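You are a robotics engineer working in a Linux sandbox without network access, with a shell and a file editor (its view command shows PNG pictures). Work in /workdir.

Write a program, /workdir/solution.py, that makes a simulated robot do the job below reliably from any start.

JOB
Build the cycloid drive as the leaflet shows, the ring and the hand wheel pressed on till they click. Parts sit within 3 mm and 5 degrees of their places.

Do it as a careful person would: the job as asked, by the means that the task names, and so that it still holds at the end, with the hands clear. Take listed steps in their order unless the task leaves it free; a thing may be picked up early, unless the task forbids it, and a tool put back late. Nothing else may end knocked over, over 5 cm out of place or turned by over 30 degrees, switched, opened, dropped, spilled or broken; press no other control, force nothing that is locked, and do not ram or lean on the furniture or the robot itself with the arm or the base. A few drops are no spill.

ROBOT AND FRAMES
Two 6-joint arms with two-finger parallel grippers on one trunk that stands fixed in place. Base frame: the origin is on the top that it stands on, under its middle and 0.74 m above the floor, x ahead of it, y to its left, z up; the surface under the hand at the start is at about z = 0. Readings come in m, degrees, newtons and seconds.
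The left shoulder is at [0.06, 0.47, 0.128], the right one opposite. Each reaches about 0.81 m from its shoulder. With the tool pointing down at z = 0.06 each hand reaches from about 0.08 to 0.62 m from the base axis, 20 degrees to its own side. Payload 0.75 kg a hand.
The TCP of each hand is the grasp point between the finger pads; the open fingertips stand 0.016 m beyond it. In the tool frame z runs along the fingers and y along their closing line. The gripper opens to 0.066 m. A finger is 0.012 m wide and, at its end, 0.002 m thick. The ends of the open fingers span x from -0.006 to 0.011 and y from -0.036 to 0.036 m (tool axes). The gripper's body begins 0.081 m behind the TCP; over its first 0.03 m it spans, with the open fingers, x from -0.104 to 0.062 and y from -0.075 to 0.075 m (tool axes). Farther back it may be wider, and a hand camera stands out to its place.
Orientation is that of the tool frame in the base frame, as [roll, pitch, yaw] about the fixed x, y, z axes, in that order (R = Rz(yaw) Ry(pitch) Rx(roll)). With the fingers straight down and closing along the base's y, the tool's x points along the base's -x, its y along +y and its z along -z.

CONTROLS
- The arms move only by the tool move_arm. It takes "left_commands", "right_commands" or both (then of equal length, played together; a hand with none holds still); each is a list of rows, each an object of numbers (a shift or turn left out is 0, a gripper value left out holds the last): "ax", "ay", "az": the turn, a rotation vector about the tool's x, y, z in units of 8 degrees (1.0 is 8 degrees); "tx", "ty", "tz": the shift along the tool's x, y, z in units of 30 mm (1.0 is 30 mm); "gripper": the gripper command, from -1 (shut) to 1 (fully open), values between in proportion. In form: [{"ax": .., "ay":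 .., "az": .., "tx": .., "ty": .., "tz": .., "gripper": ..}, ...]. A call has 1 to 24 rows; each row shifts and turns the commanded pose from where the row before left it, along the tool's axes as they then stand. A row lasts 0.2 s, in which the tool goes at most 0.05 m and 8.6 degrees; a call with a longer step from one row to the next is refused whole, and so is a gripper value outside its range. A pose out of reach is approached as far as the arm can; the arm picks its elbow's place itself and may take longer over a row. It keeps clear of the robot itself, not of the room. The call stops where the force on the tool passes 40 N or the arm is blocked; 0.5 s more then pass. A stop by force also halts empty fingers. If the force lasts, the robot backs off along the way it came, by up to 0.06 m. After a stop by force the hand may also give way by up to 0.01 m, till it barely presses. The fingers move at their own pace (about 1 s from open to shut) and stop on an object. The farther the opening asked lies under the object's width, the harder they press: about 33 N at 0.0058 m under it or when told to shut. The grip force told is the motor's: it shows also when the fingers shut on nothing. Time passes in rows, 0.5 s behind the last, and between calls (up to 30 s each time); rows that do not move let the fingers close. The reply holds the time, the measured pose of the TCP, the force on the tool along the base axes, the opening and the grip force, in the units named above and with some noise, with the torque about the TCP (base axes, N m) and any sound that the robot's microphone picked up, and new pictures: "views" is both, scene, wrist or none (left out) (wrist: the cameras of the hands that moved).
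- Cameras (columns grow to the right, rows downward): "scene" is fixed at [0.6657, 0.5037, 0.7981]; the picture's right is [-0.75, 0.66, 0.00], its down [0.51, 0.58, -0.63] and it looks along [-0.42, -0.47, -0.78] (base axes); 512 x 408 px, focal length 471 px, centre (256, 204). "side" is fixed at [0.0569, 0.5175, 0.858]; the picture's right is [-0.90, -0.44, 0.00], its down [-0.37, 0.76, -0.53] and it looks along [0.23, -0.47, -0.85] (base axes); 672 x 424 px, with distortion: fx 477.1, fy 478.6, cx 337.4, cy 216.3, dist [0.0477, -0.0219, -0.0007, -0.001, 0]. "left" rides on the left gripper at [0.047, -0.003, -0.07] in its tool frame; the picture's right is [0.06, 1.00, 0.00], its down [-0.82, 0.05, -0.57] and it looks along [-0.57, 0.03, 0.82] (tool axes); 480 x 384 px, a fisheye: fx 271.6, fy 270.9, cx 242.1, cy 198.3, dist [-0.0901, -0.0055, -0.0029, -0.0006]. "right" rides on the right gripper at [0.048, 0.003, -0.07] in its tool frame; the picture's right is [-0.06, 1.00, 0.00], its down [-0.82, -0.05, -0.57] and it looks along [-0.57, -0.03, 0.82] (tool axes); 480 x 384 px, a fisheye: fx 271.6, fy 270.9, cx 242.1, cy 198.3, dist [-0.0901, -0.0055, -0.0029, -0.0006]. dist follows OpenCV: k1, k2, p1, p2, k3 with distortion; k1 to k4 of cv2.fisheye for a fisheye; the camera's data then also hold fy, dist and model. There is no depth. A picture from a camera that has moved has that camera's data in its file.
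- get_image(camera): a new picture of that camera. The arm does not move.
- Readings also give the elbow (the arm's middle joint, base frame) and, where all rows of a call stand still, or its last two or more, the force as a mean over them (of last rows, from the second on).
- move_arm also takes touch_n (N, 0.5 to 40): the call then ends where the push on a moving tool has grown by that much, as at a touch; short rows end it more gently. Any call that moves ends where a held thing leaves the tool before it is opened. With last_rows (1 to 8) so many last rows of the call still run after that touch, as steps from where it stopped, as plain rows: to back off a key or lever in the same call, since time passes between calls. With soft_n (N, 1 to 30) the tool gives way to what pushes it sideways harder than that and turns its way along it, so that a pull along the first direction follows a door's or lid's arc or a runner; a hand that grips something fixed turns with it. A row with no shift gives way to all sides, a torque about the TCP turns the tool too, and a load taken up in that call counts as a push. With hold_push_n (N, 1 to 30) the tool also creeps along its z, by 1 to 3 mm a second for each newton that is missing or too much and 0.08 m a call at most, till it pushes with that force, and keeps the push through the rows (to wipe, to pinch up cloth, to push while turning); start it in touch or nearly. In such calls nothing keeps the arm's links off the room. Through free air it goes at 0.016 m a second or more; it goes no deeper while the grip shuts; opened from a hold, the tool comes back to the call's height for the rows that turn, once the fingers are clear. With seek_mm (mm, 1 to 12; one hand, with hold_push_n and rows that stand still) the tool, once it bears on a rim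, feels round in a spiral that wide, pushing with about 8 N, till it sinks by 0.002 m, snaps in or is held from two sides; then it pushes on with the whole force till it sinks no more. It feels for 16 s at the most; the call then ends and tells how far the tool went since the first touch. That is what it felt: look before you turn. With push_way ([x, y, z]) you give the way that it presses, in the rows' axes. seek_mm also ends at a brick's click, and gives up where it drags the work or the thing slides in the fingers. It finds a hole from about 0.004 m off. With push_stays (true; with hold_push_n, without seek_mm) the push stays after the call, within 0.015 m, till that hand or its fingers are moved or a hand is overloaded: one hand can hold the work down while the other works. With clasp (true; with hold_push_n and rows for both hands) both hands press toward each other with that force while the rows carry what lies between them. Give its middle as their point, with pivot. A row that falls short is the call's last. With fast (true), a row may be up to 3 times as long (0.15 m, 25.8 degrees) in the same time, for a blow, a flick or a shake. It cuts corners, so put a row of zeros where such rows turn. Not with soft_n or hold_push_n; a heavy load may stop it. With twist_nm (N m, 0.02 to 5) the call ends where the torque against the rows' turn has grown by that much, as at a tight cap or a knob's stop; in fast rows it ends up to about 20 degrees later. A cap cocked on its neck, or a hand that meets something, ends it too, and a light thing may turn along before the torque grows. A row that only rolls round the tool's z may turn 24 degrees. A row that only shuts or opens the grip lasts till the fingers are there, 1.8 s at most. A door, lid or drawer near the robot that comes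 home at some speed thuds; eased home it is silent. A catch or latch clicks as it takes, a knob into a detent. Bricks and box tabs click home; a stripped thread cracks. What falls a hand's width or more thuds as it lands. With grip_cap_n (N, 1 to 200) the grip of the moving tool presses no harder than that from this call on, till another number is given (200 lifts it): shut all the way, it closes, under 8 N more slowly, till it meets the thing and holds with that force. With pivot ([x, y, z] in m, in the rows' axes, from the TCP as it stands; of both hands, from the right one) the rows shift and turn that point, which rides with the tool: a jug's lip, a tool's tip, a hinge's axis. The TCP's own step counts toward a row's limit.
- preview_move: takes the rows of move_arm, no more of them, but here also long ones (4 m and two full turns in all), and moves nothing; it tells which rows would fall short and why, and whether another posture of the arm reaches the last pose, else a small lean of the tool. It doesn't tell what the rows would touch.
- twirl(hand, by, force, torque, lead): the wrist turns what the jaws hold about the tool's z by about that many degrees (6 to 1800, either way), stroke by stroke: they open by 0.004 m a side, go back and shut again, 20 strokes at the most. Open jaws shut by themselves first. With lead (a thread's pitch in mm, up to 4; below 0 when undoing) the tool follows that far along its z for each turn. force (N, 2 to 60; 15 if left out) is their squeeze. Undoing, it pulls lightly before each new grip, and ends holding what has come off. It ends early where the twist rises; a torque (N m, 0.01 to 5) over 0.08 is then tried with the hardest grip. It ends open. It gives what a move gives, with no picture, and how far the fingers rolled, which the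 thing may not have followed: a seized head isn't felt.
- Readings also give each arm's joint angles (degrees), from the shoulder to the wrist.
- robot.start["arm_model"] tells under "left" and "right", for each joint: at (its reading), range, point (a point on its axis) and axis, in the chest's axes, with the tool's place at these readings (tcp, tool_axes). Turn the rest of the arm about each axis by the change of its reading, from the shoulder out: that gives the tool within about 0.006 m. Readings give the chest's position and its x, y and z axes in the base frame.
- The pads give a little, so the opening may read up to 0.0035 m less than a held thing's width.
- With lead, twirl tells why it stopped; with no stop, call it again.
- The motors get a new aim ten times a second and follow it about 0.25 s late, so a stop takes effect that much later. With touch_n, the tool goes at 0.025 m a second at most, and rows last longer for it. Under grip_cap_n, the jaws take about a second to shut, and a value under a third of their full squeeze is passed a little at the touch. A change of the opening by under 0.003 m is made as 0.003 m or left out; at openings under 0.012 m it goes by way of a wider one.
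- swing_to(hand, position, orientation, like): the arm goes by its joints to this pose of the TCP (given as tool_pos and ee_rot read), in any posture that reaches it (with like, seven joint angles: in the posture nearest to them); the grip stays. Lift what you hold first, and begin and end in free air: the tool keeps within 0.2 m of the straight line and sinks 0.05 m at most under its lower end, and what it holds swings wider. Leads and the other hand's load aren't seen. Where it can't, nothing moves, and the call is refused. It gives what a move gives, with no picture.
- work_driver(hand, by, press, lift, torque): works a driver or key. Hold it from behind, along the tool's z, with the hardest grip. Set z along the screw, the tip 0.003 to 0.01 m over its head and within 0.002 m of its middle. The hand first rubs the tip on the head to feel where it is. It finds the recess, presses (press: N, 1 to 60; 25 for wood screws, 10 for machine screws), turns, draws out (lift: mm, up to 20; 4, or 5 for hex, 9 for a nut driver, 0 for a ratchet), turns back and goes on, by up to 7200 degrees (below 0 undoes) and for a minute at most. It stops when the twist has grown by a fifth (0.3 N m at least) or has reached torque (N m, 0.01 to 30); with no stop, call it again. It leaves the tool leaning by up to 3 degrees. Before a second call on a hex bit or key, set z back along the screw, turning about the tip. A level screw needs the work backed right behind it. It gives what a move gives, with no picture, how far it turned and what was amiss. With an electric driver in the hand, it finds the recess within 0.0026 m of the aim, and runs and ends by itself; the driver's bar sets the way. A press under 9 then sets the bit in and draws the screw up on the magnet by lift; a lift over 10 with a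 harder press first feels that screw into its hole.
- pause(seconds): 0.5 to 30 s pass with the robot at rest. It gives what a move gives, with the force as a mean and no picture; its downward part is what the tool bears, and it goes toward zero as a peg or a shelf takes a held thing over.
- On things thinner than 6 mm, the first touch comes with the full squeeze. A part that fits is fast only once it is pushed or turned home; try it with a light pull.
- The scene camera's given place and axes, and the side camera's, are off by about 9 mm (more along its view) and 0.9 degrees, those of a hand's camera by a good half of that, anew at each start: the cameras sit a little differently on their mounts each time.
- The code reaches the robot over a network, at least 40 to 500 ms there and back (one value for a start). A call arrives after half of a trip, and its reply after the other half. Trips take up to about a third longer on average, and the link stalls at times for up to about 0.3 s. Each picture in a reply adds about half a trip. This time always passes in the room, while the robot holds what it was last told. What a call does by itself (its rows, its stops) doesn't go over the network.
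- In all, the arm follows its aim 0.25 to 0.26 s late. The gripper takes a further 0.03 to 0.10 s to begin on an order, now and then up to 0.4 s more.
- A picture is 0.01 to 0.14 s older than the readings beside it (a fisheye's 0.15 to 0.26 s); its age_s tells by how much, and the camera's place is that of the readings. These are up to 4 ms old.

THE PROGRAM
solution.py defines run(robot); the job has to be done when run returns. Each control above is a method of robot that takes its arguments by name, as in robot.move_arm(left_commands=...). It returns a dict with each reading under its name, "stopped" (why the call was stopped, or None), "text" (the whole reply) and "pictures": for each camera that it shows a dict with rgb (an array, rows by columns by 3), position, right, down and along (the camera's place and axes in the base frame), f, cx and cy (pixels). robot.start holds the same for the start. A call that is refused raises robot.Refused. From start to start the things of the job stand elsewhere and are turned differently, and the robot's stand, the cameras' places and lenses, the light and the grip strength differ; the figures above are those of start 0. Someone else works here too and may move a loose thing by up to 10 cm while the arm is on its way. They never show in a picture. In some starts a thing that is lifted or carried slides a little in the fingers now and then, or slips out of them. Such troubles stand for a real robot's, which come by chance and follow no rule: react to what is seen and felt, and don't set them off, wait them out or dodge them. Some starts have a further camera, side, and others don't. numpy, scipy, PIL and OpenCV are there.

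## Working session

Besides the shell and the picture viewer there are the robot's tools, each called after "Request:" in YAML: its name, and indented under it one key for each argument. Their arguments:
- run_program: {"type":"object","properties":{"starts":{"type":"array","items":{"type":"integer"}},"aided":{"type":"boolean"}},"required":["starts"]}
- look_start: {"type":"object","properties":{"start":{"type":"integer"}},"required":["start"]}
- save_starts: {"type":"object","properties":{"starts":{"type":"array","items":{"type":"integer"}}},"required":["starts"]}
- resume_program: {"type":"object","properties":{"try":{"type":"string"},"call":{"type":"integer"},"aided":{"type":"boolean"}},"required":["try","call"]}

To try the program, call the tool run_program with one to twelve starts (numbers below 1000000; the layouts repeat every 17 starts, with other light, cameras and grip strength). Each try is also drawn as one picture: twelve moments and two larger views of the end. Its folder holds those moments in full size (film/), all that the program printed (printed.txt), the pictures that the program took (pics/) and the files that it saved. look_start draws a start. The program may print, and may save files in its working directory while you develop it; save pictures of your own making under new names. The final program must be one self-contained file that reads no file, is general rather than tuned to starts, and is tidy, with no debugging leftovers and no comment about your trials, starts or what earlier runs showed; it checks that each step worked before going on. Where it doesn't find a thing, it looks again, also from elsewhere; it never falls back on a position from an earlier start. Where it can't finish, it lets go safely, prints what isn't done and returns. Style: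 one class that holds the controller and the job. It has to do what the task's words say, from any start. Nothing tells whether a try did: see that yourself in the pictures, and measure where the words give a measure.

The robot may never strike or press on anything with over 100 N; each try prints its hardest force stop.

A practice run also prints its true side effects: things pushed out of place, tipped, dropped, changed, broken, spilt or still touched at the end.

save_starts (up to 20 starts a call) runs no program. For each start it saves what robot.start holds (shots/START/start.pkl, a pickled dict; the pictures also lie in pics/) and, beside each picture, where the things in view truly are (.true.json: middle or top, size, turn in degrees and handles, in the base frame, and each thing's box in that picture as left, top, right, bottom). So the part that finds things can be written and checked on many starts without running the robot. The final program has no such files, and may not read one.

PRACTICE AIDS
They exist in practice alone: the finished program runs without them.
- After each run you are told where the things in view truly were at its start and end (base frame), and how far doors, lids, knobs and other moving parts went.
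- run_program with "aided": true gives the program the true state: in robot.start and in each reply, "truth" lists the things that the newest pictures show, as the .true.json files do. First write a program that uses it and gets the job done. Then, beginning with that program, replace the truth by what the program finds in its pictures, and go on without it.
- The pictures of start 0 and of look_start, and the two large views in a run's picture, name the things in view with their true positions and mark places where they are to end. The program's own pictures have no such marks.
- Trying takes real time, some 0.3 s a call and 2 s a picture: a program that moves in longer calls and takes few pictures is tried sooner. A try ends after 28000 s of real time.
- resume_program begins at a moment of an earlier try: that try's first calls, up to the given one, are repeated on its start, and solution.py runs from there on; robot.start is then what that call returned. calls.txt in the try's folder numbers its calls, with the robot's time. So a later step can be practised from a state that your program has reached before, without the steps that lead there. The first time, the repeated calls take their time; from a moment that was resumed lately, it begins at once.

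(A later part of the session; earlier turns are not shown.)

```bash
cd /workdir; cat dev/p1_tools.py
```

```text
"""Builds the cycloid drive with two soft arms, guided by the cameras on the hands.

The joint readings are off by degrees, so each arm is first calibrated from pictures of its
own fingers and of the drive's base. Every part is then found by its colour, measured by its
edges on the table and again in the hand, lowered into place and looked at once more.
Lengths are in metres and angles in radians; only the shapes are drawn in millimetres.
"""
from itertools import product
from types import SimpleNamespace as Record

import cv2
import numpy as np
from scipy.spatial import ConvexHull
from scipy.spatial.transform import Rotation

MM = 1e-3
DEG = np.pi / 180
TURN = 2 * np.pi
HANDS = ('left', 'right')


# ---------------------------------------------------------------- poses

def pose(shift=(0, 0, 0), turn=(0, 0, 0)):
    T = np.eye(4)
    T[:3, :3] = cv2.Rodrigues(np.array(turn, float))[0]
    T[:3, 3] = shift
    return T


def flat(x=0., y=0., yaw=0., z=0.):
    return pose((x, y, z), (0, 0, yaw))


def raised(T, height):
    return pose((0, 0, height)) @ T


def inv(T):
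    back = np.eye(4)
    back[:3, :3] = T[:3, :3].T
    back[:3, 3] = -T[:3, :3].T @ T[:3, 3]
    return back


def twist(x):
    return pose(x[:3], x[3:6])


def untwist(T):
    return np.r_[T[:3, 3], Rotation.from_matrix(T[:3, :3]).as_rotvec()]


def carry(T, points):
    return np.asarray(points) @ T[:3, :3].T + T[:3, 3]


def yaw_of(T):
    return np.arctan2(T[1, 0], T[0, 0])


def tilt_of(T):
    return np.arccos(min(T[2, 2], 1.))


def wrap(angle, period=TURN):
    return (angle + period / 2) % period - period / 2


def turned_like(T, other, period):
    """Of the poses in which a thing looks as it does at T, the one turned most like the other."""
    turn = yaw_of(other) - yaw_of(T)
    return T @ flat(yaw=turn - wrap(turn, period) if period else turn)


def apart(A, B):
    return np.linalg.norm(A[:2, 3] - B[:2, 3])


def spread(level, height, tilt, yaw):
    """Covariance of a pose from its standard deviations in millimetres and degrees."""
    return np.diag(np.square([level * MM, level * MM, height * MM, tilt * DEG, tilt * DEG, yaw * DEG]))


# ---------------------------------------------------------------- arms

SHOULDER = {'left': np.array([0.06, 0.47, 0.128]), 'right': np.array([0.06, -0.47, 0.128])}
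UPPER_ARM, FOREARM, HAND = np.array([0.05955, 0, 0.3]), 0.3, 0.19975
JOINT_LOW = np.array([-150, -70, 30, -80, 12, -166]) * DEG
JOINT_HIGH = np.array([150, 66, 170, 80, 120, 166]) * DEG
REACH = 0.592                       # longest distance from shoulder to wrist that is used
DEAD_BAND = np.array([0.2, 1.0, 0.4, 0.13, 0.2, 0.2]) * DEG
STIFFNESS = np.array([43, 265, 227, 10.4, 37, 10.4])   # of the motors, in N m per radian
LAG = np.array([0.13, 0.08, 0.08, 0.17, 0.18, 0.17]) - 0.08     # seconds by which joints trail the quickest
DOWN = pose(turn=(0, np.pi, 0))
FULL_GAP = 0.066
TIP = np.array([0.0043, 0, 0.016])  # middle of the fingertips in the tool frame


def about_z(a):
    c, s = np.cos(a), np.sin(a)
    return np.array([[c, -s, 0], [s, c, 0], [0, 0, 1]])


def about_y(a):
    c, s = np.cos(a), np.sin(a)
    return np.array([[c, 0, s], [0, 1, 0], [-s, 0, c]])


def chain(hand, q):
    """Pose of the tool, and for each joint its axis and a point on it."""
    waist = about_z(q[0])
    upper = waist @ about_y(q[1])
    fore = upper @ about_y(q[2])
    rolled = fore @ about_z(q[3])
    bent = rolled @ about_y(q[4])
    shoulder = SHOULDER[hand]
    elbow = shoulder + upper @ UPPER_ARM
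    wrist = elbow + fore[:, 2] * FOREARM
    T = np.eye(4)
    T[:3, :3] = bent @ about_z(q[5])
    T[:3, 3] = wrist + bent[:, 2] * HAND
    axes = np.array([waist[:, 2], waist[:, 1], waist[:, 1], fore[:, 2], rolled[:, 1], bent[:, 2]])
    return T, axes, np.array([shoulder, shoulder, elbow, wrist, wrist, wrist])


def wrist_of(hand, T):
    return T[:3, 3] - T[:3, 2] * HAND - SHOULDER[hand]


def joints_for(hand, T):
    wrist, upper = wrist_of(hand, T), np.linalg.norm(UPPER_ARM)
    crook = np.arctan2(UPPER_ARM[0], UPPER_ARM[2])
    bend = np.arccos(np.clip((wrist @ wrist - upper ** 2 - FOREARM ** 2) / (2 * upper * FOREARM), -1, 1))
    waist = np.arctan2(wrist[1], wrist[0])
    lean = (np.arctan2(np.hypot(wrist[0], wrist[1]), wrist[2]) - crook
            - np.arctan2(FOREARM * np.sin(bend), upper + FOREARM * np.cos(bend)))
    M = (about_z(waist) @ about_y(lean + bend + crook)).T @ T[:3, :3]
    return np.array([waist, lean, bend + crook, np.arctan2(M[1, 2], M[0, 2]),
                     np.arccos(np.clip(M[2, 2], -1, 1)), np.arctan2(M[2, 1], -M[2, 0])])


def joint_effects(hand, q, point):
    """Shift of a point and turn of the tool per unit of each joint, as a 6 x 6 matrix."""
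    _, axes, pivots = chain(hand, q)
    return np.vstack([np.cross(axes, point - pivots).T, axes.T])


def misreading(hand, q):
    """Maps an arm's 12 error terms (6 offsets, 6 for sag under its weight) to joint errors."""
    T, axes, pivots = chain(hand, q)
    levers = ((1, pivots[3] - pivots[1]), (2, pivots[3] - pivots[2]), (3, 0.1 * T[:3, 2]),
              (4, 0.1 * T[:3, 2]), (3, 0.1 * T[:3, 0]), (4, 0.1 * T[:3, 0]))
    sag = np.zeros((6, 6))
    for i, (joint, lever) in enumerate(levers):
        sag[joint, i] = axes[joint, 1] * lever[0] - axes[joint, 0] * lever[1]
    return np.hstack([np.eye(6), sag])


def friction(hand, q):
    """For each joint, the middle and half width of the range of command offsets that leave it at rest."""
    out = np.hypot(*(chain(hand, q)[2][3] - SHOULDER[hand])[:2])
    return np.c_[np.array([0, -2.85, -1.1, 0, 0, 0]) * out * DEG, DEAD_BAND + np.eye(6)[1] * 2 * (out - 0.35) * DEG]


def read_pose(reply, hand):
    turn = Rotation.from_euler('xyz', reply[hand + '_ee_rot'], degrees=True)
    return pose(reply[hand + '_tool_pos'], turn.as_rotvec())


def row_between(A, B):
    step = untwist(inv(A) @ B) / np.repeat([30 * MM, 8 * DEG], 3)
    return dict(zip(('tx', 'ty', 'tz', 'ax', 'ay', 'az'), map(float, step)))


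# ---------------------------------------------------------------- cameras

def view_of(picture):
    T = pose(picture['position'])
    T[:3, :3] = Rotation.from_matrix(np.array([picture['right'], picture['down'], picture['along']]).T).as_matrix()
    return Record(rgb=picture['rgb'].astype(np.float32), T=T, hand=None, colours=None,
                  f=np.array([picture['f'], picture.get('fy', picture['f'])]),
                  c=np.array([picture['cx'], picture['cy']]),
                  dist=np.array(picture.get('dist', np.zeros(5))), fisheye=picture.get('model') == 'fisheye')


def project(view, P):
    """Pixels of points given in the camera's frame."""
    k = view.dist
    if view.fisheye:
        r = np.maximum(np.hypot(P[..., 0], P[..., 1]), 1e-9)
        angle = np.minimum(np.arctan2(r, P[..., 2]), 1.3)
        s = angle * angle
        xy = P[..., :2] * (angle * (1 + s * (k[0] + s * (k[1] + s * (k[2] + s * k[3])))) / r)[..., None]
    else:
        xy = P[..., :2] / np.maximum(P[..., 2:], 1e-3)
        x, y = xy[..., 0], xy[..., 1]
        s = np.minimum(x * x + y * y, 1.)
        gain = 1 + s * (k[0] + s * (k[1] + s * k[4]))
        xy = np.stack([x * gain + 2 * k[2] * x * y + k[3] * (s + 2 * x * x),
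                       y * gain + k[2] * (s + 2 * y * y) + 2 * k[3] * x * y], -1)
    return xy * view.f + view.c


def in_picture(view, uv):
    inside = (uv > 3).all(-1) & (uv < np.array(view.rgb.shape[1::-1]) - 4).all(-1)
    return inside & (np.linalg.norm(uv - view.c, axis=-1) < 0.9 * view.f[0]) if view.fisheye else inside


def sample(image, uv, how=cv2.INTER_LINEAR):
    uv = np.asarray(uv, np.float32)
    return cv2.remap(image, uv[..., 0], uv[..., 1], how, borderMode=cv2.BORDER_REPLICATE)


def behind(planes, points, eye):
    """Which points a convex solid, given by its planes, hides from the eye."""
    at_point = points @ planes[:, :3].T + planes[:, 3]
    change = planes[:, :3] @ eye + planes[:, 3] - at_point
    crossing = -at_point / np.where(abs(change) < 1e-12, 1e-12, change)
    enters = np.where(change < 0, crossing, 0).max(-1).clip(0)
    leaves = np.where(change >= 0, crossing, 1).min(-1).clip(None, 1)
    return enters < leaves


# ---------------------------------------------------------------- shapes

# Weights of red, green and blue that make a thing brighter than what lies round it.
LIGHT, DARK, WHITE = (.33, .34, .33), (-.33, -.34, -.33), (.5, -.2, .6)
RED, YELLOW, BLUE, GREEN = (.6, -1, .4), (.5, .2, -.7), (-.6, -.1, .7), (-.45, .9, -.45)


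def circle(radius, x=0., y=0.):
    angles = np.linspace(0, TURN, int(np.clip(radius * 4, 16, 120)), endpoint=False)
    return np.c_[x + radius * np.cos(angles), y + radius * np.sin(angles)]


def round_of(count, radius, start=0.):
    return [(radius * np.cos(a), radius * np.sin(a)) for a in start + np.arange(count) * TURN / count]


def polygon(corners, step=3.):
    corners = np.array(corners, float)
    return np.vstack([np.linspace(a, b, max(1, int(np.linalg.norm(b - a) / step)), endpoint=False)
                      for a, b in zip(corners, np.roll(corners, -1, 0))])


def cycloid(pins, radius, roller, throw):
    t = np.linspace(0, TURN, 150, endpoint=False)
    lean = np.arctan2(np.sin((1 - pins) * t), radius / (throw * pins) - np.cos((1 - pins) * t))
    rim = radius * np.exp(1j * t) - roller * np.exp(1j * (t + lean)) - throw * np.exp(1j * pins * t)
    return np.c_[rim.real, rim.imag]


def knob(lobes, radius, depth):
    t = np.linspace(0, TURN, 12 * lobes, endpoint=False)
    return (radius - depth * np.cos(lobes * t))[:, None] * np.c_[np.cos(t), np.sin(t)]


def spoke(angle, length, root, tip):
    """An arm that tapers from the half width root, 12 mm out, to a round end of radius tip."""
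    side = np.linspace(12 - 1j * root, length - 1j * tip, 10, endpoint=False)
    rim = np.r_[side, length + tip * np.exp(1j * np.linspace(-np.pi / 2, np.pi / 2, 11)), side[::-1].conj()]
    rim = rim * np.exp(1j * angle)
    return np.c_[rim.real, rim.imag]


def prism(loops, foot, top, hue=None, edges='tcbv'):
    """A solid along z from an outline and its holes. Of its edges those named are looked for: the
    silhouette at t the top, b the foot and v the sides; the top's near rim, c by shade or s by hue;
    with o, only where no other solid of the shape lies behind them."""
    loops = [loops[0]] + [loop[::-1] for loop in loops[1:]]
    corner = loops[0].min(0) - 1
    plan = np.zeros(np.ceil((loops[0].max(0) + 1 - corner) * 5).astype(int)[::-1] + 1, np.uint8)
    cv2.fillPoly(plan, [np.round((loop - corner) * 80).astype(np.int32) for loop in loops], 1, shift=4)
    along = np.vstack([np.roll(loop, -1, 0) - np.roll(loop, 1, 0) for loop in loops])
    along /= np.linalg.norm(along, axis=1)[:, None]
    zero = np.zeros(len(along))
    return Record(points=np.c_[np.vstack(loops) * MM, zero], along=np.c_[along, zero],
                  out=np.c_[along[:, 1], -along[:, 0], zero], rim=len(loops[0]), foot=foot * MM, top=top * MM,
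                  plan=plan, corner=corner * MM, hue=hue, edges=edges if hue else '')


def covers(solid, xy):
    ij = np.round((xy - solid.corner) * 5000).astype(int)
    rows, columns = solid.plan.shape
    return solid.plan[ij[..., 1].clip(0, rows - 1), ij[..., 0].clip(0, columns - 1)] > 0


def inside(shape, points):
    """Which points lie in the shape or under it."""
    return np.any([covers(solid, points[:, :2]) & (points[:, 2] < solid.top) for solid in shape], 0)


def hidden(shape, points, eye):
    """Which points the shape hides from the eye."""
    hit = np.zeros(len(points), bool)
    way = (eye - points) / np.linalg.norm(eye - points, axis=1)[:, None]
    climb = np.copysign(abs(way[:, 2:]).clip(1e-6), way[:, 2:])
    for solid in shape:
        enters, leaves = np.sort(([solid.foot, solid.top] - points[:, 2:]) / climb).clip(0.35 * MM).T
        steps = np.linspace(enters, np.minimum(leaves, enters + 0.05), 12)
        hit |= covers(solid, points[:, :2] + steps[..., None] * way[:, :2]).any(0) & (enters < leaves)
    return hit


def edges_of(shape, eye):
    """The shape's edges as the eye sees them: rows of point, direction, outward way and hue."""
    rows, up = [], np.array([0, 0, 1.])
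    for solid in shape:
        facing = ((eye - solid.points) * solid.out).sum(1)
        near, over, under = facing > 0, eye[2] > solid.top, eye[2] < solid.foot
        endwise = up * (not over)
        own = [np.zeros((0, 12))]
        for edge, chosen, z, out, hue in (('t', near != over, solid.top, solid.out + endwise, solid.hue),
                                          ('c', near & over, solid.top, solid.out, LIGHT),
                                          ('s', near & over, solid.top, solid.out, solid.hue),
                                          ('b', near != under, solid.foot, solid.out - endwise, solid.hue)):
            if edge in solid.edges:
                own.append(np.c_[solid.points + z * up, solid.along, out, np.tile(hue, (len(near), 1))][chosen])
        if 'v' in solid.edges:
            here, then = facing[:solid.rim], np.roll(facing[:solid.rim], -1)
            for i in np.nonzero(here * then < 0)[0]:
                share = here[i] / (here[i] - then[i])
                point = (1 - share) * solid.points[i] + share * solid.points[(i + 1) % solid.rim]
                own += [np.r_[point + z * up, up, solid.out[i], solid.hue][None]
                        for z in np.arange(solid.foot + 1.5 * MM, solid.top - MM, 1.5 * MM)]
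        own = np.vstack(own)
        if 'o' in solid.edges:
            beside = own[:, :3] + 0.3 * MM * own[:, 6:9]
            backed = hidden([other for other in shape if other is not solid], beside, 2 * beside - eye)
            own = own[~backed | (((eye - own[:, :3]) * own[:, 6:9]).sum(1) > 5 * MM)]
        rows.append(own)
    rows = np.vstack(rows)
    return rows[~hidden(shape, rows[:, :3] + 0.4 * MM * rows[:, 6:9], eye)]


def finger_edges(gap):
    """The outline of both fingers in the tool frame, in rows like those of edges_of."""
    lines = (((-0.12, 0, 16), (-16.7, 4.54, -30), (-1, -1, 0), np.linspace(0.04, 1, 24)),
             ((9.73, 1.74, 16), (16.5, 16.45, -18), (1, 1, 1), np.linspace(0.04, 1, 24)),
             ((9.73, 0, 16), (-0.12, 0, 16), (0, -1, 1), np.linspace(0.15, 0.85, 6)))
    rows = []
    for side, (start, end, out, shares) in product((-1, 1), lines):
        mirror, way = np.array([1, side, 1]), np.subtract(end, start)
        rows += [np.r_[((start + share * way) * MM + [0, gap / 2 - 0.09 * MM, 0]) * mirror,
                       way / np.linalg.norm(way) * mirror, out * mirror, DARK] for share in shares]
    return np.array(rows)


# One finger as two convex solids, with y counted outward from the face of its tip.
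FINGER = [np.array(corners) * MM for corners in (
    [(-0.6, -0.3, 16.4), (10.2, -0.3, 16.4), (-0.6, 2.3, 16.4), (10.2, 2.3, 16.4), (17.5, 3, -18), (17.5, 17.5, -18),
     (-13, 17.5, -18), (-31, 7.5, -66), (-31, 34, -66), (17.5, 7.5, -66), (17.5, 34, -66)],
    [(x, y, z) for x in (-10, 18) for y, z in ((12, -18), (17.5, -18), (60, -52), (60, -81), (12, -81))])]
FINGER_PLANES = [np.unique(ConvexHull(corners).equations.round(7), axis=0) for corners in FINGER]


def behind_fingers(points, eye, gap):
    """Which points, given like the eye in the tool frame, the fingers hide."""
    hit = np.zeros(points.shape[:-1], bool)
    for side, planes in product((-1, 1), FINGER_PLANES):
        mirror, shift = np.array([1, side, 1]), np.array([0, gap / 2, 0])
        hit |= behind(planes, points * mirror - shift, eye * mirror - shift)
    return hit


# ---------------------------------------------------------------- fitting a shape to a picture

def find_edges(view, edges, T, span):
    """For each edge point: where the picture has it, the direction across it and its contrast."""
    P, along, out, hue = np.hsplit(edges, 4)
    uv = project(view, carry(T, P))
    along = project(view, carry(T, P + 1e-4 * along)) - uv
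    along /= np.linalg.norm(along, axis=1)[:, None] + 1e-12
    across = np.c_[along[:, 1], -along[:, 0]]
    across *= np.sign(((project(view, carry(T, P + 1e-4 * out)) - uv) * across).sum(1))[:, None]
    per_pixel = 2 if span < 6 else 1
    offsets = np.arange(-span - 2, span + 2.01, 1 / per_pixel)
    line = uv[:, None] + offsets[:, None] * across[:, None]
    profile = sum(sample(view.rgb, line + k * along[:, None], cv2.INTER_CUBIC) for k in (-1, 0, 1)) / 3
    profile = (profile * hue[:, None]).sum(2)
    slope = (profile[:, :-2 * per_pixel] - profile[:, 2 * per_pixel:]) / 2
    slope = np.maximum(slope, -0.5 * slope)     # shade can reverse an edge's contrast
    before, middle, after = slope[:, :-2], slope[:, 1:-1], slope[:, 2:]
    offsets = offsets[per_pixel + 1:-per_pixel - 1]
    peaks = np.where((middle >= before) & (middle > after), middle, 0)
    best = np.arange(len(P)), (peaks * np.exp(-0.5 * (offsets / span) ** 2)).argmax(1)
    fraction = 0.5 * (before - after)[best] / np.minimum((before - 2 * middle + after)[best], -1e-6)
    return uv + across * (offsets[best[1]] + fraction.clip(-1, 1) / per_pixel)[:, None], across, peaks[best]


def fit_pose(view, outline, guess, covariance, spans):
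    """Fits a thing's pose in the camera's frame to the edges that outline(pose) gives.

    Besides the pose it returns the share of edges found and what the picture alone says:
    a twist x of that pose costs |root @ x + rest|^2. A seventh unknown takes up blur's bias."""
    prior = np.zeros((7, 7))
    prior[:6, :6], prior[6, 6] = np.linalg.inv(covariance), 1 / 0.25 ** 2
    T, bias = guess, 0.
    for span in spans:
        edges = outline(T)
        if len(edges) < 14:
            return None
        found, across, contrast = find_edges(view, edges, T, span)
        scale = max(0.45, span / 5)
        for _ in range(4):
            P = carry(T, edges[:, :3])
            uv = project(view, P)
            miss = ((uv - found) * across).sum(1) + bias
            pull = np.stack([((project(view, P + 1e-5 * axis) - uv) * across).sum(1) / 1e-5 for axis in T[:3, :3].T], 1)
            J = np.c_[pull, np.cross(edges[:, :3], pull), np.ones(len(P))]
            weight = (contrast > 3) * contrast / (contrast + 6) / (1 + (miss / scale) ** 2) / (1.3 * scale) ** 2
            H, g = J.T @ (weight[:, None] * J), J.T @ (weight * miss)
            step = -np.linalg.solve(H + prior, g + prior @ np.r_[untwist(inv(guess) @ T), bias])
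            T, bias = T @ twist(step), bias + step[6]
    g = g + H @ step
    share = H[:6, 6] / (H[6, 6] + prior[6, 6])
    values, vectors = np.linalg.eigh(H[:6, :6] - np.outer(share, H[6, :6]))
    values = np.sqrt(values.clip(1e-3))
    good = (contrast > 3) & (abs(miss) < 1)
    return Record(T=T, edges=edges, good=good, share=good.mean(), root=values[:, None] * vectors.T,
                  rest=vectors.T @ (g[:6] - share * (g[6] + prior[6, 6] * bias)) / values)


def edge_scores(view, edges, T, shifts, blur):
    """How well the edges suit the picture under each of the shifts, given in the thing's frame."""
    _, across, _ = find_edges(view, edges, T, 1)
    image = cv2.GaussianBlur(view.rgb, (0, 0), blur)
    uv = project(view, carry(T, edges[:, :3] + shifts[:, None]))
    step = sample(image, uv - 1.5 * blur * across) - sample(image, uv + 1.5 * blur * across)
    return np.tanh((step * edges[:, 9:]).sum(2) / 25).mean(1)


def lattice(*axes):
    return np.stack(np.meshgrid(*axes, indexing='ij'), -1).reshape(-1, len(axes))
```

```bash
cd /workdir; cat dev/p2_parts.py
```

```text
# ---------------------------------------------------------------- the parts

PINS = round_of(7, 45)
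PLATE, PIN_TOP, THROW = 10, 36, 3.5
SHAFT = prism([circle(6)], 10, 40.6, RED, 'tvso')


def pin(radius, top, x=0., y=0.):
    return [prism([circle(radius - 0.07, x, y)], top - 1.3, top - 0.3, LIGHT, 'tc'),
            prism([circle(radius, x, y)], PLATE, top - 1.3, DARK, 'b')]


def ramp(value, low, high):
    return ((value - low) / (high - low)).clip(0, 1)


# Colour tests on the logarithms of red/green, blue/green and brightness, relative to the table.
def is_dark(red, blue, light):
    return ramp(-light, 0.2, 0.4) * ramp(red + blue, -0.04, 0.08) * ramp(-abs(red - blue), -0.4, -0.25)


def is_white(red, blue, light):
    return ramp(red + blue, 0.02, 0.16) * ramp(light, -0.2, 0.05) * ramp(-abs(red - blue), -0.3, -0.2)


def is_red(red, blue, light):
    return ramp(red, 0.4, 0.7) * ramp(blue, -0.6, -0.4)


def is_yellow(red, blue, light):
    return ramp(-blue, 0.4, 0.7) * ramp(red, -0.1, 0.1)


def is_green(red, blue, light):
    return ramp(-red, 0.15, 0.35) * ramp(-blue, 0.1, 0.3)


def is_blue(red, blue, light):
    return ramp(blue - red, 0.5, 0.9)


def is_bluish(red, blue, light):
    return ramp(blue - red, 0.08, 0.35) * ramp(blue, 0.05, 0.2)


def is_base(*colours):
    return np.max([test(*colours) for test in (is_dark, is_yellow, is_green, is_blue)], 0)


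def holds(point, turns, start=0.):
    return [(*point, start + i * TURN / turns) for i in range(turns)]


# What is known of each kind of part, in its own frame, whose origin lies under its axis:
#   period  the turn after which it looks the same (0: any)
#   lies    the height of its foot where it is found
#   bands   the height of its middle, the radii between which its colour is, and those where it is not
#   holds   places of the fingertips, each with a turn of the hand
#   width   the gap of the fingers that hold it; play: how much more they open to pass over it
#   leeway  how far off the fingers may be as they pass over it
#   seat    x and z of its place on the base
#   gates   heights of its foot at which it threads onto something, each with a shift in x and a leeway
KINDS = {kind.name: kind for kind in (
    Record(name='base', period=TURN, radius=88, height=PIN_TOP, lies=0, colour=is_base, bands=(9, 0, 58, 90, 100),
           shape=[prism([polygon([(-62, -62), (62, -62), (62, 62), (-62, 62)])], 3.3, PLATE, DARK, 'tb')]
           + pin(2.5, 30) + [solid for x, y in PINS for solid in pin(3.5, PIN_TOP, x, y)]),
    Record(name='roller', period=0, radius=8, height=18, lies=0, colour=is_white, bands=(16, 4, 8, 12, 18),
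           shape=[prism([circle(7.88), circle(4.2)], 0, 17.8, WHITE, 'tc')],
           holds=holds((0, 0, 6), 24), width=16, play=12, leeway=1.2, seat=(0, PLATE), gates=[(PIN_TOP, 0, 0.45)]),
    Record(name='cam', period=TURN, radius=13, height=42, lies=0, colour=is_red, bands=(18, 0, 6, 26, 32),
           shape=[prism([circle(9.6, THROW)], 0.5, 10, RED, 'tbv'), SHAFT],
           holds=holds((0, 0, 27), 24), width=12, play=14, leeway=1.2, seat=(0, PLATE), gates=[(30, 0, 0.4)]),
    Record(name='bearing', period=0, radius=16, height=10, lies=0, colour=is_bluish, bands=(10, 11, 15, 19, 25),
           shape=[prism([circle(16), circle(10)], 0, 9.6), prism([circle(14.5), circle(11.5)], 9.6, 10, BLUE, 'ts')],
           holds=holds((0, 0, 4), 24), width=32, play=10, leeway=1.2, seat=(THROW, PLATE),
           gates=[(52, -2.5, 1.2), (20, 0, 0.35)]),
    Record(name='disc', period=TURN / 6, radius=40, height=10, lies=9, colour=is_yellow, bands=(17, 18, 34, 47, 55),
           shape=[prism([cycloid(7, 45, 8.35, THROW), circle(16.2)]
                        + [circle(6.8, *at) for at in round_of(6, 26.5, 30 * DEG)], 0.4, 10, YELLOW, 'tcb')],
           holds=holds((0, 0, 5.8), 6), width=44, play=6.5, leeway=0.45, seat=(THROW, PLATE),
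           gates=[(28, 0, 0.5), (20, 0, 0.35)]),
    Record(name='flange', period=TURN / 3, radius=33, height=27, lies=0, colour=is_blue, bands=(22, 7, 13, 40, 46),
           shape=[prism([circle(12.8), circle(6.5)], 14.6, 26.5, BLUE, 'tc')]
           + [prism([spoke(a * DEG, 26.5, 8.5, 6.5)], 8.5, 14.6, BLUE, 'tb') for a in (30, 150, 270)],
           holds=holds((0, 0, 18), 24), width=26, play=12, leeway=1.2, seat=(0, 11.5), gates=[(44, 0, 0.35)]),
    Record(name='ring', period=TURN / 7, radius=54, height=6, lies=9, colour=is_green, bands=(14, 38, 52, 60, 67),
           shape=[prism([circle(53.9), circle(36.4)] + [circle(4.15, *at) for at in PINS], 0.3, 6, GREEN, 'tcb')],
           holds=[(x, y, 0.8, np.arctan2(y, x) + side * TURN / 4)
                  for x, y in round_of(7, 45, TURN / 14) for side in (-1, 1)],
           width=17.5, play=10, leeway=1, seat=(0, 28), gates=[(PIN_TOP, 0, 0.4)]),
    Record(name='wheel', period=TURN / 8, radius=20, height=18, lies=0, colour=is_dark, bands=(12, 0, 16, 27, 33),
           shape=[prism([knob(8, 18.8, 0.94)], 4, 16.8, DARK, 'tb')],
           holds=holds((0, 0, 5.5), 8), width=37, play=12, leeway=1, seat=(0, 40), gates=[(52, 0, 0.35)]))}
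BASE, ROLLER, CAM, BEARING, DISC, FLANGE, RING, WHEEL = KINDS.values()
PARTS = (ROLLER, CAM, BEARING, DISC, FLANGE, RING, WHEEL)       # in the leaflet's order
ON_SHAFT = (FLANGE, WHEEL)                                      # rubbed along its shaft, these turn the cam

# Shapes that suit certain views better: a roller in the hand or fallen over, the cam sunk in its
# bearing, and the end of its shaft as a landmark on the base.
WHOLE_ROLLER = [prism([circle(7.88), circle(4.2)], 0.4, 17.8, WHITE, 'tcbv')]
SUNK_CAM = [prism([circle(9.7, THROW)], 9, 10, RED, 'ts'), SHAFT]
SHAFT_END = [prism([circle(6)], 40, 50.6, RED, 'tv')]


def whole(kind):
    return WHOLE_ROLLER if kind is ROLLER else kind.shape


def open_gap(kind):
    """The gap with which the fingers pass over a part."""
    return (kind.width + kind.play) * MM


def bulk(kind):
    """Points that fill a part."""
    across = np.linspace(-kind.radius, kind.radius, 15)
    points = lattice(across, across, np.arange(1, kind.height, 2.5)) * MM
    return points[np.any([inside([solid], points) & (points[:, 2] > solid.foot) for solid in kind.shape], 0)]


def top_of(kind, T):
    """The greatest height of a part at this pose."""
    return T[2, 3] + (max(kind.height * T[2, 2], 0) + kind.radius * np.sin(tilt_of(T))) * MM


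def in_place(kind, T):
    """Whether a part with this pose relative to its seat sits there. Cam and wheel are turned right later."""
    turn = abs(wrap(yaw_of(T), kind.period)) if kind.period else 0
    return (np.hypot(*T[:2, 3]) < 2.2 * MM and abs(T[2, 3]) < 3.5 * MM and tilt_of(T) < 5 * DEG
            and turn < (15 if kind in (CAM, WHEEL) else 6) * DEG)


def postures(kind):
    """The ways in which a fallen part may lie, as poses about its middle."""
    tilts = ((0, 1), (12, 6), (25, 10), (40, 12)) + ((65, 12), (90, 24)) * (kind.height > kind.radius / 2)
    spins = np.linspace(0, kind.period, int(kind.period * kind.radius / 9) + 1, endpoint=False)
    return [flat(yaw=way) @ pose(turn=(0, tilt * DEG, 0)) @ flat(yaw=spin - way, z=-kind.height * MM / 2)
            for tilt, count in tilts for way in np.arange(count) * TURN / count for spin in spins]


# The leaflet's stand, seen from the middle of its front edge: width, depth, height, lean of its face.
LEAFLET = Record(width=0.42, depth=0.193, height=0.265, lean=0.55)
TABLE = np.array([[-0.14, -0.56], [0.62, 0.56]])    # the part of the table within reach
FEET = [np.zeros(2)] + [SHOULDER[hand][:2] for hand in HANDS]       # where the robot stands on it
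ASIDE = 0.575                                       # farther to the side than this there may be a wall


def behind_leaflet(points):
    """Signed distances of points, given in the leaflet's frame, from the five planes that bound it."""
    return points @ LEAFLET_PLANES[:, :3].T + LEAFLET_PLANES[:, 3]


LEAFLET_PLANES = np.array([np.array([-1, 0, LEAFLET.lean, 0]) / np.hypot(1, LEAFLET.lean), [1, 0, 0, -LEAFLET.depth],
                           [0, 1, 0, -LEAFLET.width / 2], [0, -1, 0, -LEAFLET.width / 2], [0, 0, 1, -LEAFLET.height]])

# Points on the bulk of a hand, and balls (x, y, z, radius) round the post between the arms.
HAND_BULK = np.vstack([lattice([-0.104, -0.05, 0, 0.062], [-0.075, 0, 0.075], [-0.081, -0.12]),
                       lattice([-0.14], [-0.03, 0.03], [-0.11, -0.16]), lattice([-0.04, 0.04], [-0.04, 0.04], [-0.2]),
                       [(0.06, 0, -0.06)]])
POST = np.array([(0, 0, 0.0, 0.046), (0, 0, 0.025, 0.046), (0, 0, 0.06, 0.04)]
                + [(-0.45 * (z - 0.07), 0, z, 0.028) for z in np.arange(0.09, 0.5, 0.03)])

# Where a hand surveys the table: bearing and distance from its shoulder, and its lean away from it.
STATIONS = ((20, 0.3, 10), (55, 0.42, 10), (78, 0.42, 10), (92, 0.3, -3), (120, 0.21, -20), (70, 0.24, -18), (30, 0.2, -20))

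# Level offsets with which a tight fit is tried in turn.
PECKS = [(0, 0)] * 3 + round_of(4, 0.6 * MM) + [(0, 0)] + round_of(6, 1.1 * MM, 0.5) + round_of(6, 1.7 * MM)
# The pushes of each try: how deep they aim, how deep a held part has to get, and how far to the near side.
PUSHES = ((5 * MM, 3.2 * MM, 0.3), (8 * MM, 4.2 * MM, 0.7))

LEANS = np.array([0, 7, -7, 14, -14, 21, -21]) * DEG
STEEP_LEANS = np.array([28, -28, 35, -35, 42, -42]) * DEG
OVERHEAD = 8 * DEG      # from this lean on the camera looks along the cam's shaft and can't tell its turn
WEDGING = 16 * DEG      # from this lean on the fingers wedge in the disc's holes


def unsuited(kind, lean):
    """The extra cost of taking a part with a lean that doesn't suit it."""
    return 4 * (kind is CAM and lean > OVERHEAD) + 30 * (kind is DISC and abs(lean) > WEDGING)


def grasp(hold, lean):
    """The tool's pose in a part's frame, leaning about the closing line of the fingers."""
    x, y, z, yaw = hold
    return flat(x * MM, y * MM, yaw, z * MM) @ pose(turn=(0, lean, 0)) @ DOWN @ pose(-TIP)


def finger_points(gap):
    ridge = np.array([(0, 2, 16), (10, 2, 16), (-6, 9, 0), (13, 9, 0), (-13, 17, -18), (17, 17, -18),
                      (0, 35, -32), (0, 55, -48)]) * MM + [0, gap / 2, 0]
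    return np.vstack([ridge, ridge * [1, -1, 1]])


def finger_bulk(gap):
    """Points that fill the lower part of both fingers."""
    points = lattice(np.arange(-12.5, 18, 2.5), np.arange(0, 18, 2), np.arange(-17, 17, 3)) * MM
    points = points[(np.c_[points, np.ones(len(points))] @ FINGER_PLANES[0].T).max(1) < 0.3 * MM] + [0, gap / 2, 0]
    return np.vstack([points, points * [1, -1, 1]])


# ---------------------------------------------------------------- finding things by colour

def colours_at(view, points):
    """Colour logarithms where the points (rows by columns) appear, and which of them are in sight."""
    if view.colours is None:
        image = np.log(cv2.GaussianBlur(view.rgb, (0, 0), 0.8) + 10)
        view.colours = np.dstack([image[..., 0] - image[..., 1], image[..., 2] - image[..., 1], image.mean(2)])
        top = lattice(np.arange(-0.05, 0.45, 0.01), np.arange(-0.4, 0.4, 0.01), [0])
        colours, seen = colours_at(view, top[None])
        table = colours[:, seen].T
        if len(table) > 20:
            table = table[table[:, 2] >= np.percentile(table[:, 2], 30)]
            table = table[table[:, :2].sum(1) <= np.percentile(table[:, :2].sum(1), 70)]
            view.colours -= np.median(table, 0)
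    P = carry(inv(view.T), points)
    uv = project(view, P)
    seen = in_picture(view, uv) & (P[..., 2] > 0.02)
    if view.hand:
        seen[seen] = ~behind_fingers(carry(view.mount, P[seen]), view.mount[:3, 3], view.gap - 2 * MM)
    return np.moveaxis(sample(view.colours, uv), -1, 0), seen


def spots(views, kind, area, leaflet=None, lift=0.):
    """Places within the area where the views have the kind's colour in its size: rows of score, x, y."""
    level, *radii = np.array(kind.bands) * MM
    step = max(1.5 * MM, radii[1] / 14)
    xs, ys = (np.arange(low - radii[3], high + radii[3], step) for low, high in area.T)
    points = lattice(xs, ys, [level + lift]).reshape(len(xs), len(ys), 3)
    match, sight = np.zeros((2, len(xs), len(ys)), np.float32)
    for view in views:
        colours, seen = colours_at(view, points)
        eye = view.T[:3, 3]
        seen &= np.linalg.norm(points[..., :2] - eye[:2], axis=2) < 1.5 * eye[2]
        if leaflet is not None:
            seen[seen] = ~behind(LEAFLET_PLANES, carry(inv(leaflet), points[seen]), carry(inv(leaflet), eye))
        match += kind.colour(*colours) * seen
        sight += seen
    grid = np.arange(-int(radii[3] / step), int(radii[3] / step) + 1) * step
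    distance = np.hypot(grid[:, None], grid)
    score = 0
    for sign, inner, outer, least in ((1, *radii[:2], 0.6), (-1, *radii[2:], 0.35)):
        band = ((distance >= inner) & (distance <= outer)).astype(np.float32)
        sums = [cv2.filter2D(image, -1, band / band.sum(), borderType=cv2.BORDER_CONSTANT) for image in (match, sight)]
        score = score + np.where(sums[1] > least, sign * sums[0] / sums[1].clip(least), -1)
    score = score.astype(np.float32)
    peaks = (score >= cv2.dilate(score, np.ones((len(grid) // 2 | 1,) * 2))) & (score > 0.35)
    return distinct(np.c_[score[peaks], points[peaks][:, :2]], [], radii[2])


def base_spots(view, area, leaflet):
    """Like spots for the base, without the robot and the floor behind it, which are as dark."""
    return distinct([row for row in spots([view], BASE, area, leaflet) if row[1] > 0], FEET, 0.12)


def distinct(rows, known, least):
    """Of rows that begin with score, x and y, best first, those apart from better ones and from known places."""
    found = []
    for row in sorted(rows, key=lambda row: -row[0]):
        if all(np.linalg.norm(row[1:3] - place) > least for place in known + [other[1:3] for other in found]):
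            found.append(row)
    return found


def against_leaflet(view, points, leaflet):
    """Which points a view has in front of the leaflet, whose pictures can pass for parts."""
    points, eye = carry(inv(leaflet), points), carry(inv(leaflet), view.T[:3, 3])
    return behind(LEAFLET_PLANES - [0, 0, 0, 0.005], eye + (points - eye) * eye[2] / (eye[2] - points[..., 2:]), eye)


def find_leaflet(views):
    """The pose of the leaflet's stand: where paper stands behind bare table in all the views."""
    half = LEAFLET.width / 2
    face = lattice([0], np.linspace(-half + 0.008, half - 0.008, 15), [0.008, 0.03, 0.07])
    face[:, 0] = LEAFLET.lean * face[:, 2]
    bare = np.vstack([lattice([-0.008, -0.03], np.linspace(-half, half, 15), [0]),
                      lattice([0, 0.02], [-half - 0.05, -half - 0.012, half + 0.012, half + 0.05], [0])])
    best = np.array([0.45, 0, 0])
    for span in ((0.15, 0.2, 0.3), (0.024, 0.04, 0.08), (0.006, 0.01, 0.02)):
        tries = best + lattice(*(np.linspace(-s, s, n) for s, n in zip(span, (15, 11, 7))))
        points = np.stack([carry(flat(*at), np.vstack([face, bare])) for at in tries])
        score = 0
        for view in views:
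            (red, blue, light), seen = colours_at(view, points)
            paper = np.tanh((red + blue - 0.08) / 0.04) * (abs(red + blue) < 0.3) * (light > -0.45) * seen
            score = score + paper[:, :len(face)].sum(1) - paper[:, len(face):].sum(1)
        best = tries[score.argmax()]
    return flat(*best)


def outline_in(view, shape, others=()):
    """Gives the shape's edges that the view shows at a pose; others, which may hide them, are
    (shape, pose, attached), with the pose in the shape's frame if attached, else in the camera's."""
    def outline(T):
        edges = edges_of(shape, inv(T)[:3, 3])
        P = carry(T, edges[:, :3] + 0.6 * MM * edges[:, 6:9])
        keep = in_picture(view, project(view, P))
        if view.hand:
            keep &= ~behind_fingers(carry(view.mount, P), view.mount[:3, 3], view.gap)
        for other, where, attached in others:
            back = inv(T @ where if attached else where)
            keep &= ~hidden(other, carry(back, P), back[:3, 3])
        return edges[keep]
    return outline


def search(view, outline, guess, reach, turns):
    """The level shifts within reach and the turns of the guess whose edges suit the picture, best first."""
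    shifts = lattice(*[np.linspace(-reach, reach, 13)] * 2, [0])
    blur = max(1, reach / 9 * view.f[0] / np.linalg.norm(guess[:3, 3]))
    found = []
    for turn in turns:
        T = guess @ flat(yaw=turn)
        edges = outline(T)
        if len(edges) >= 14:
            scores = edge_scores(view, edges, T, shifts, blur)
            found.append((scores.max(), T @ pose(shifts[scores.argmax()])))
    return [T for _, T in sorted(found, key=lambda entry: -entry[0])]


# ---------------------------------------------------------------- calibration

ARM_TERMS = 18      # 6 joint offsets, 6 terms of sag, 6 for the camera's mount
ARM_DOUBT = np.r_[np.array([1.5, 1.5, 1.5, 3, 3, 3]) * DEG, [0.04] * 6, [5 * MM] * 3, [0.45 * DEG] * 3]
UNMODELLED = spread(0.4, 0.5, 0.2, 0.12)


def sighting(fit, doubt):
    """Weights and offset of a fit's residual, allowing for a further doubt about the pose."""
    soften = np.linalg.inv(np.linalg.cholesky(np.eye(6) + fit.root @ doubt @ fit.root.T))
    return Record(T=fit.T, root=soften @ fit.root, rest=soften @ fit.rest, settled=False)
```

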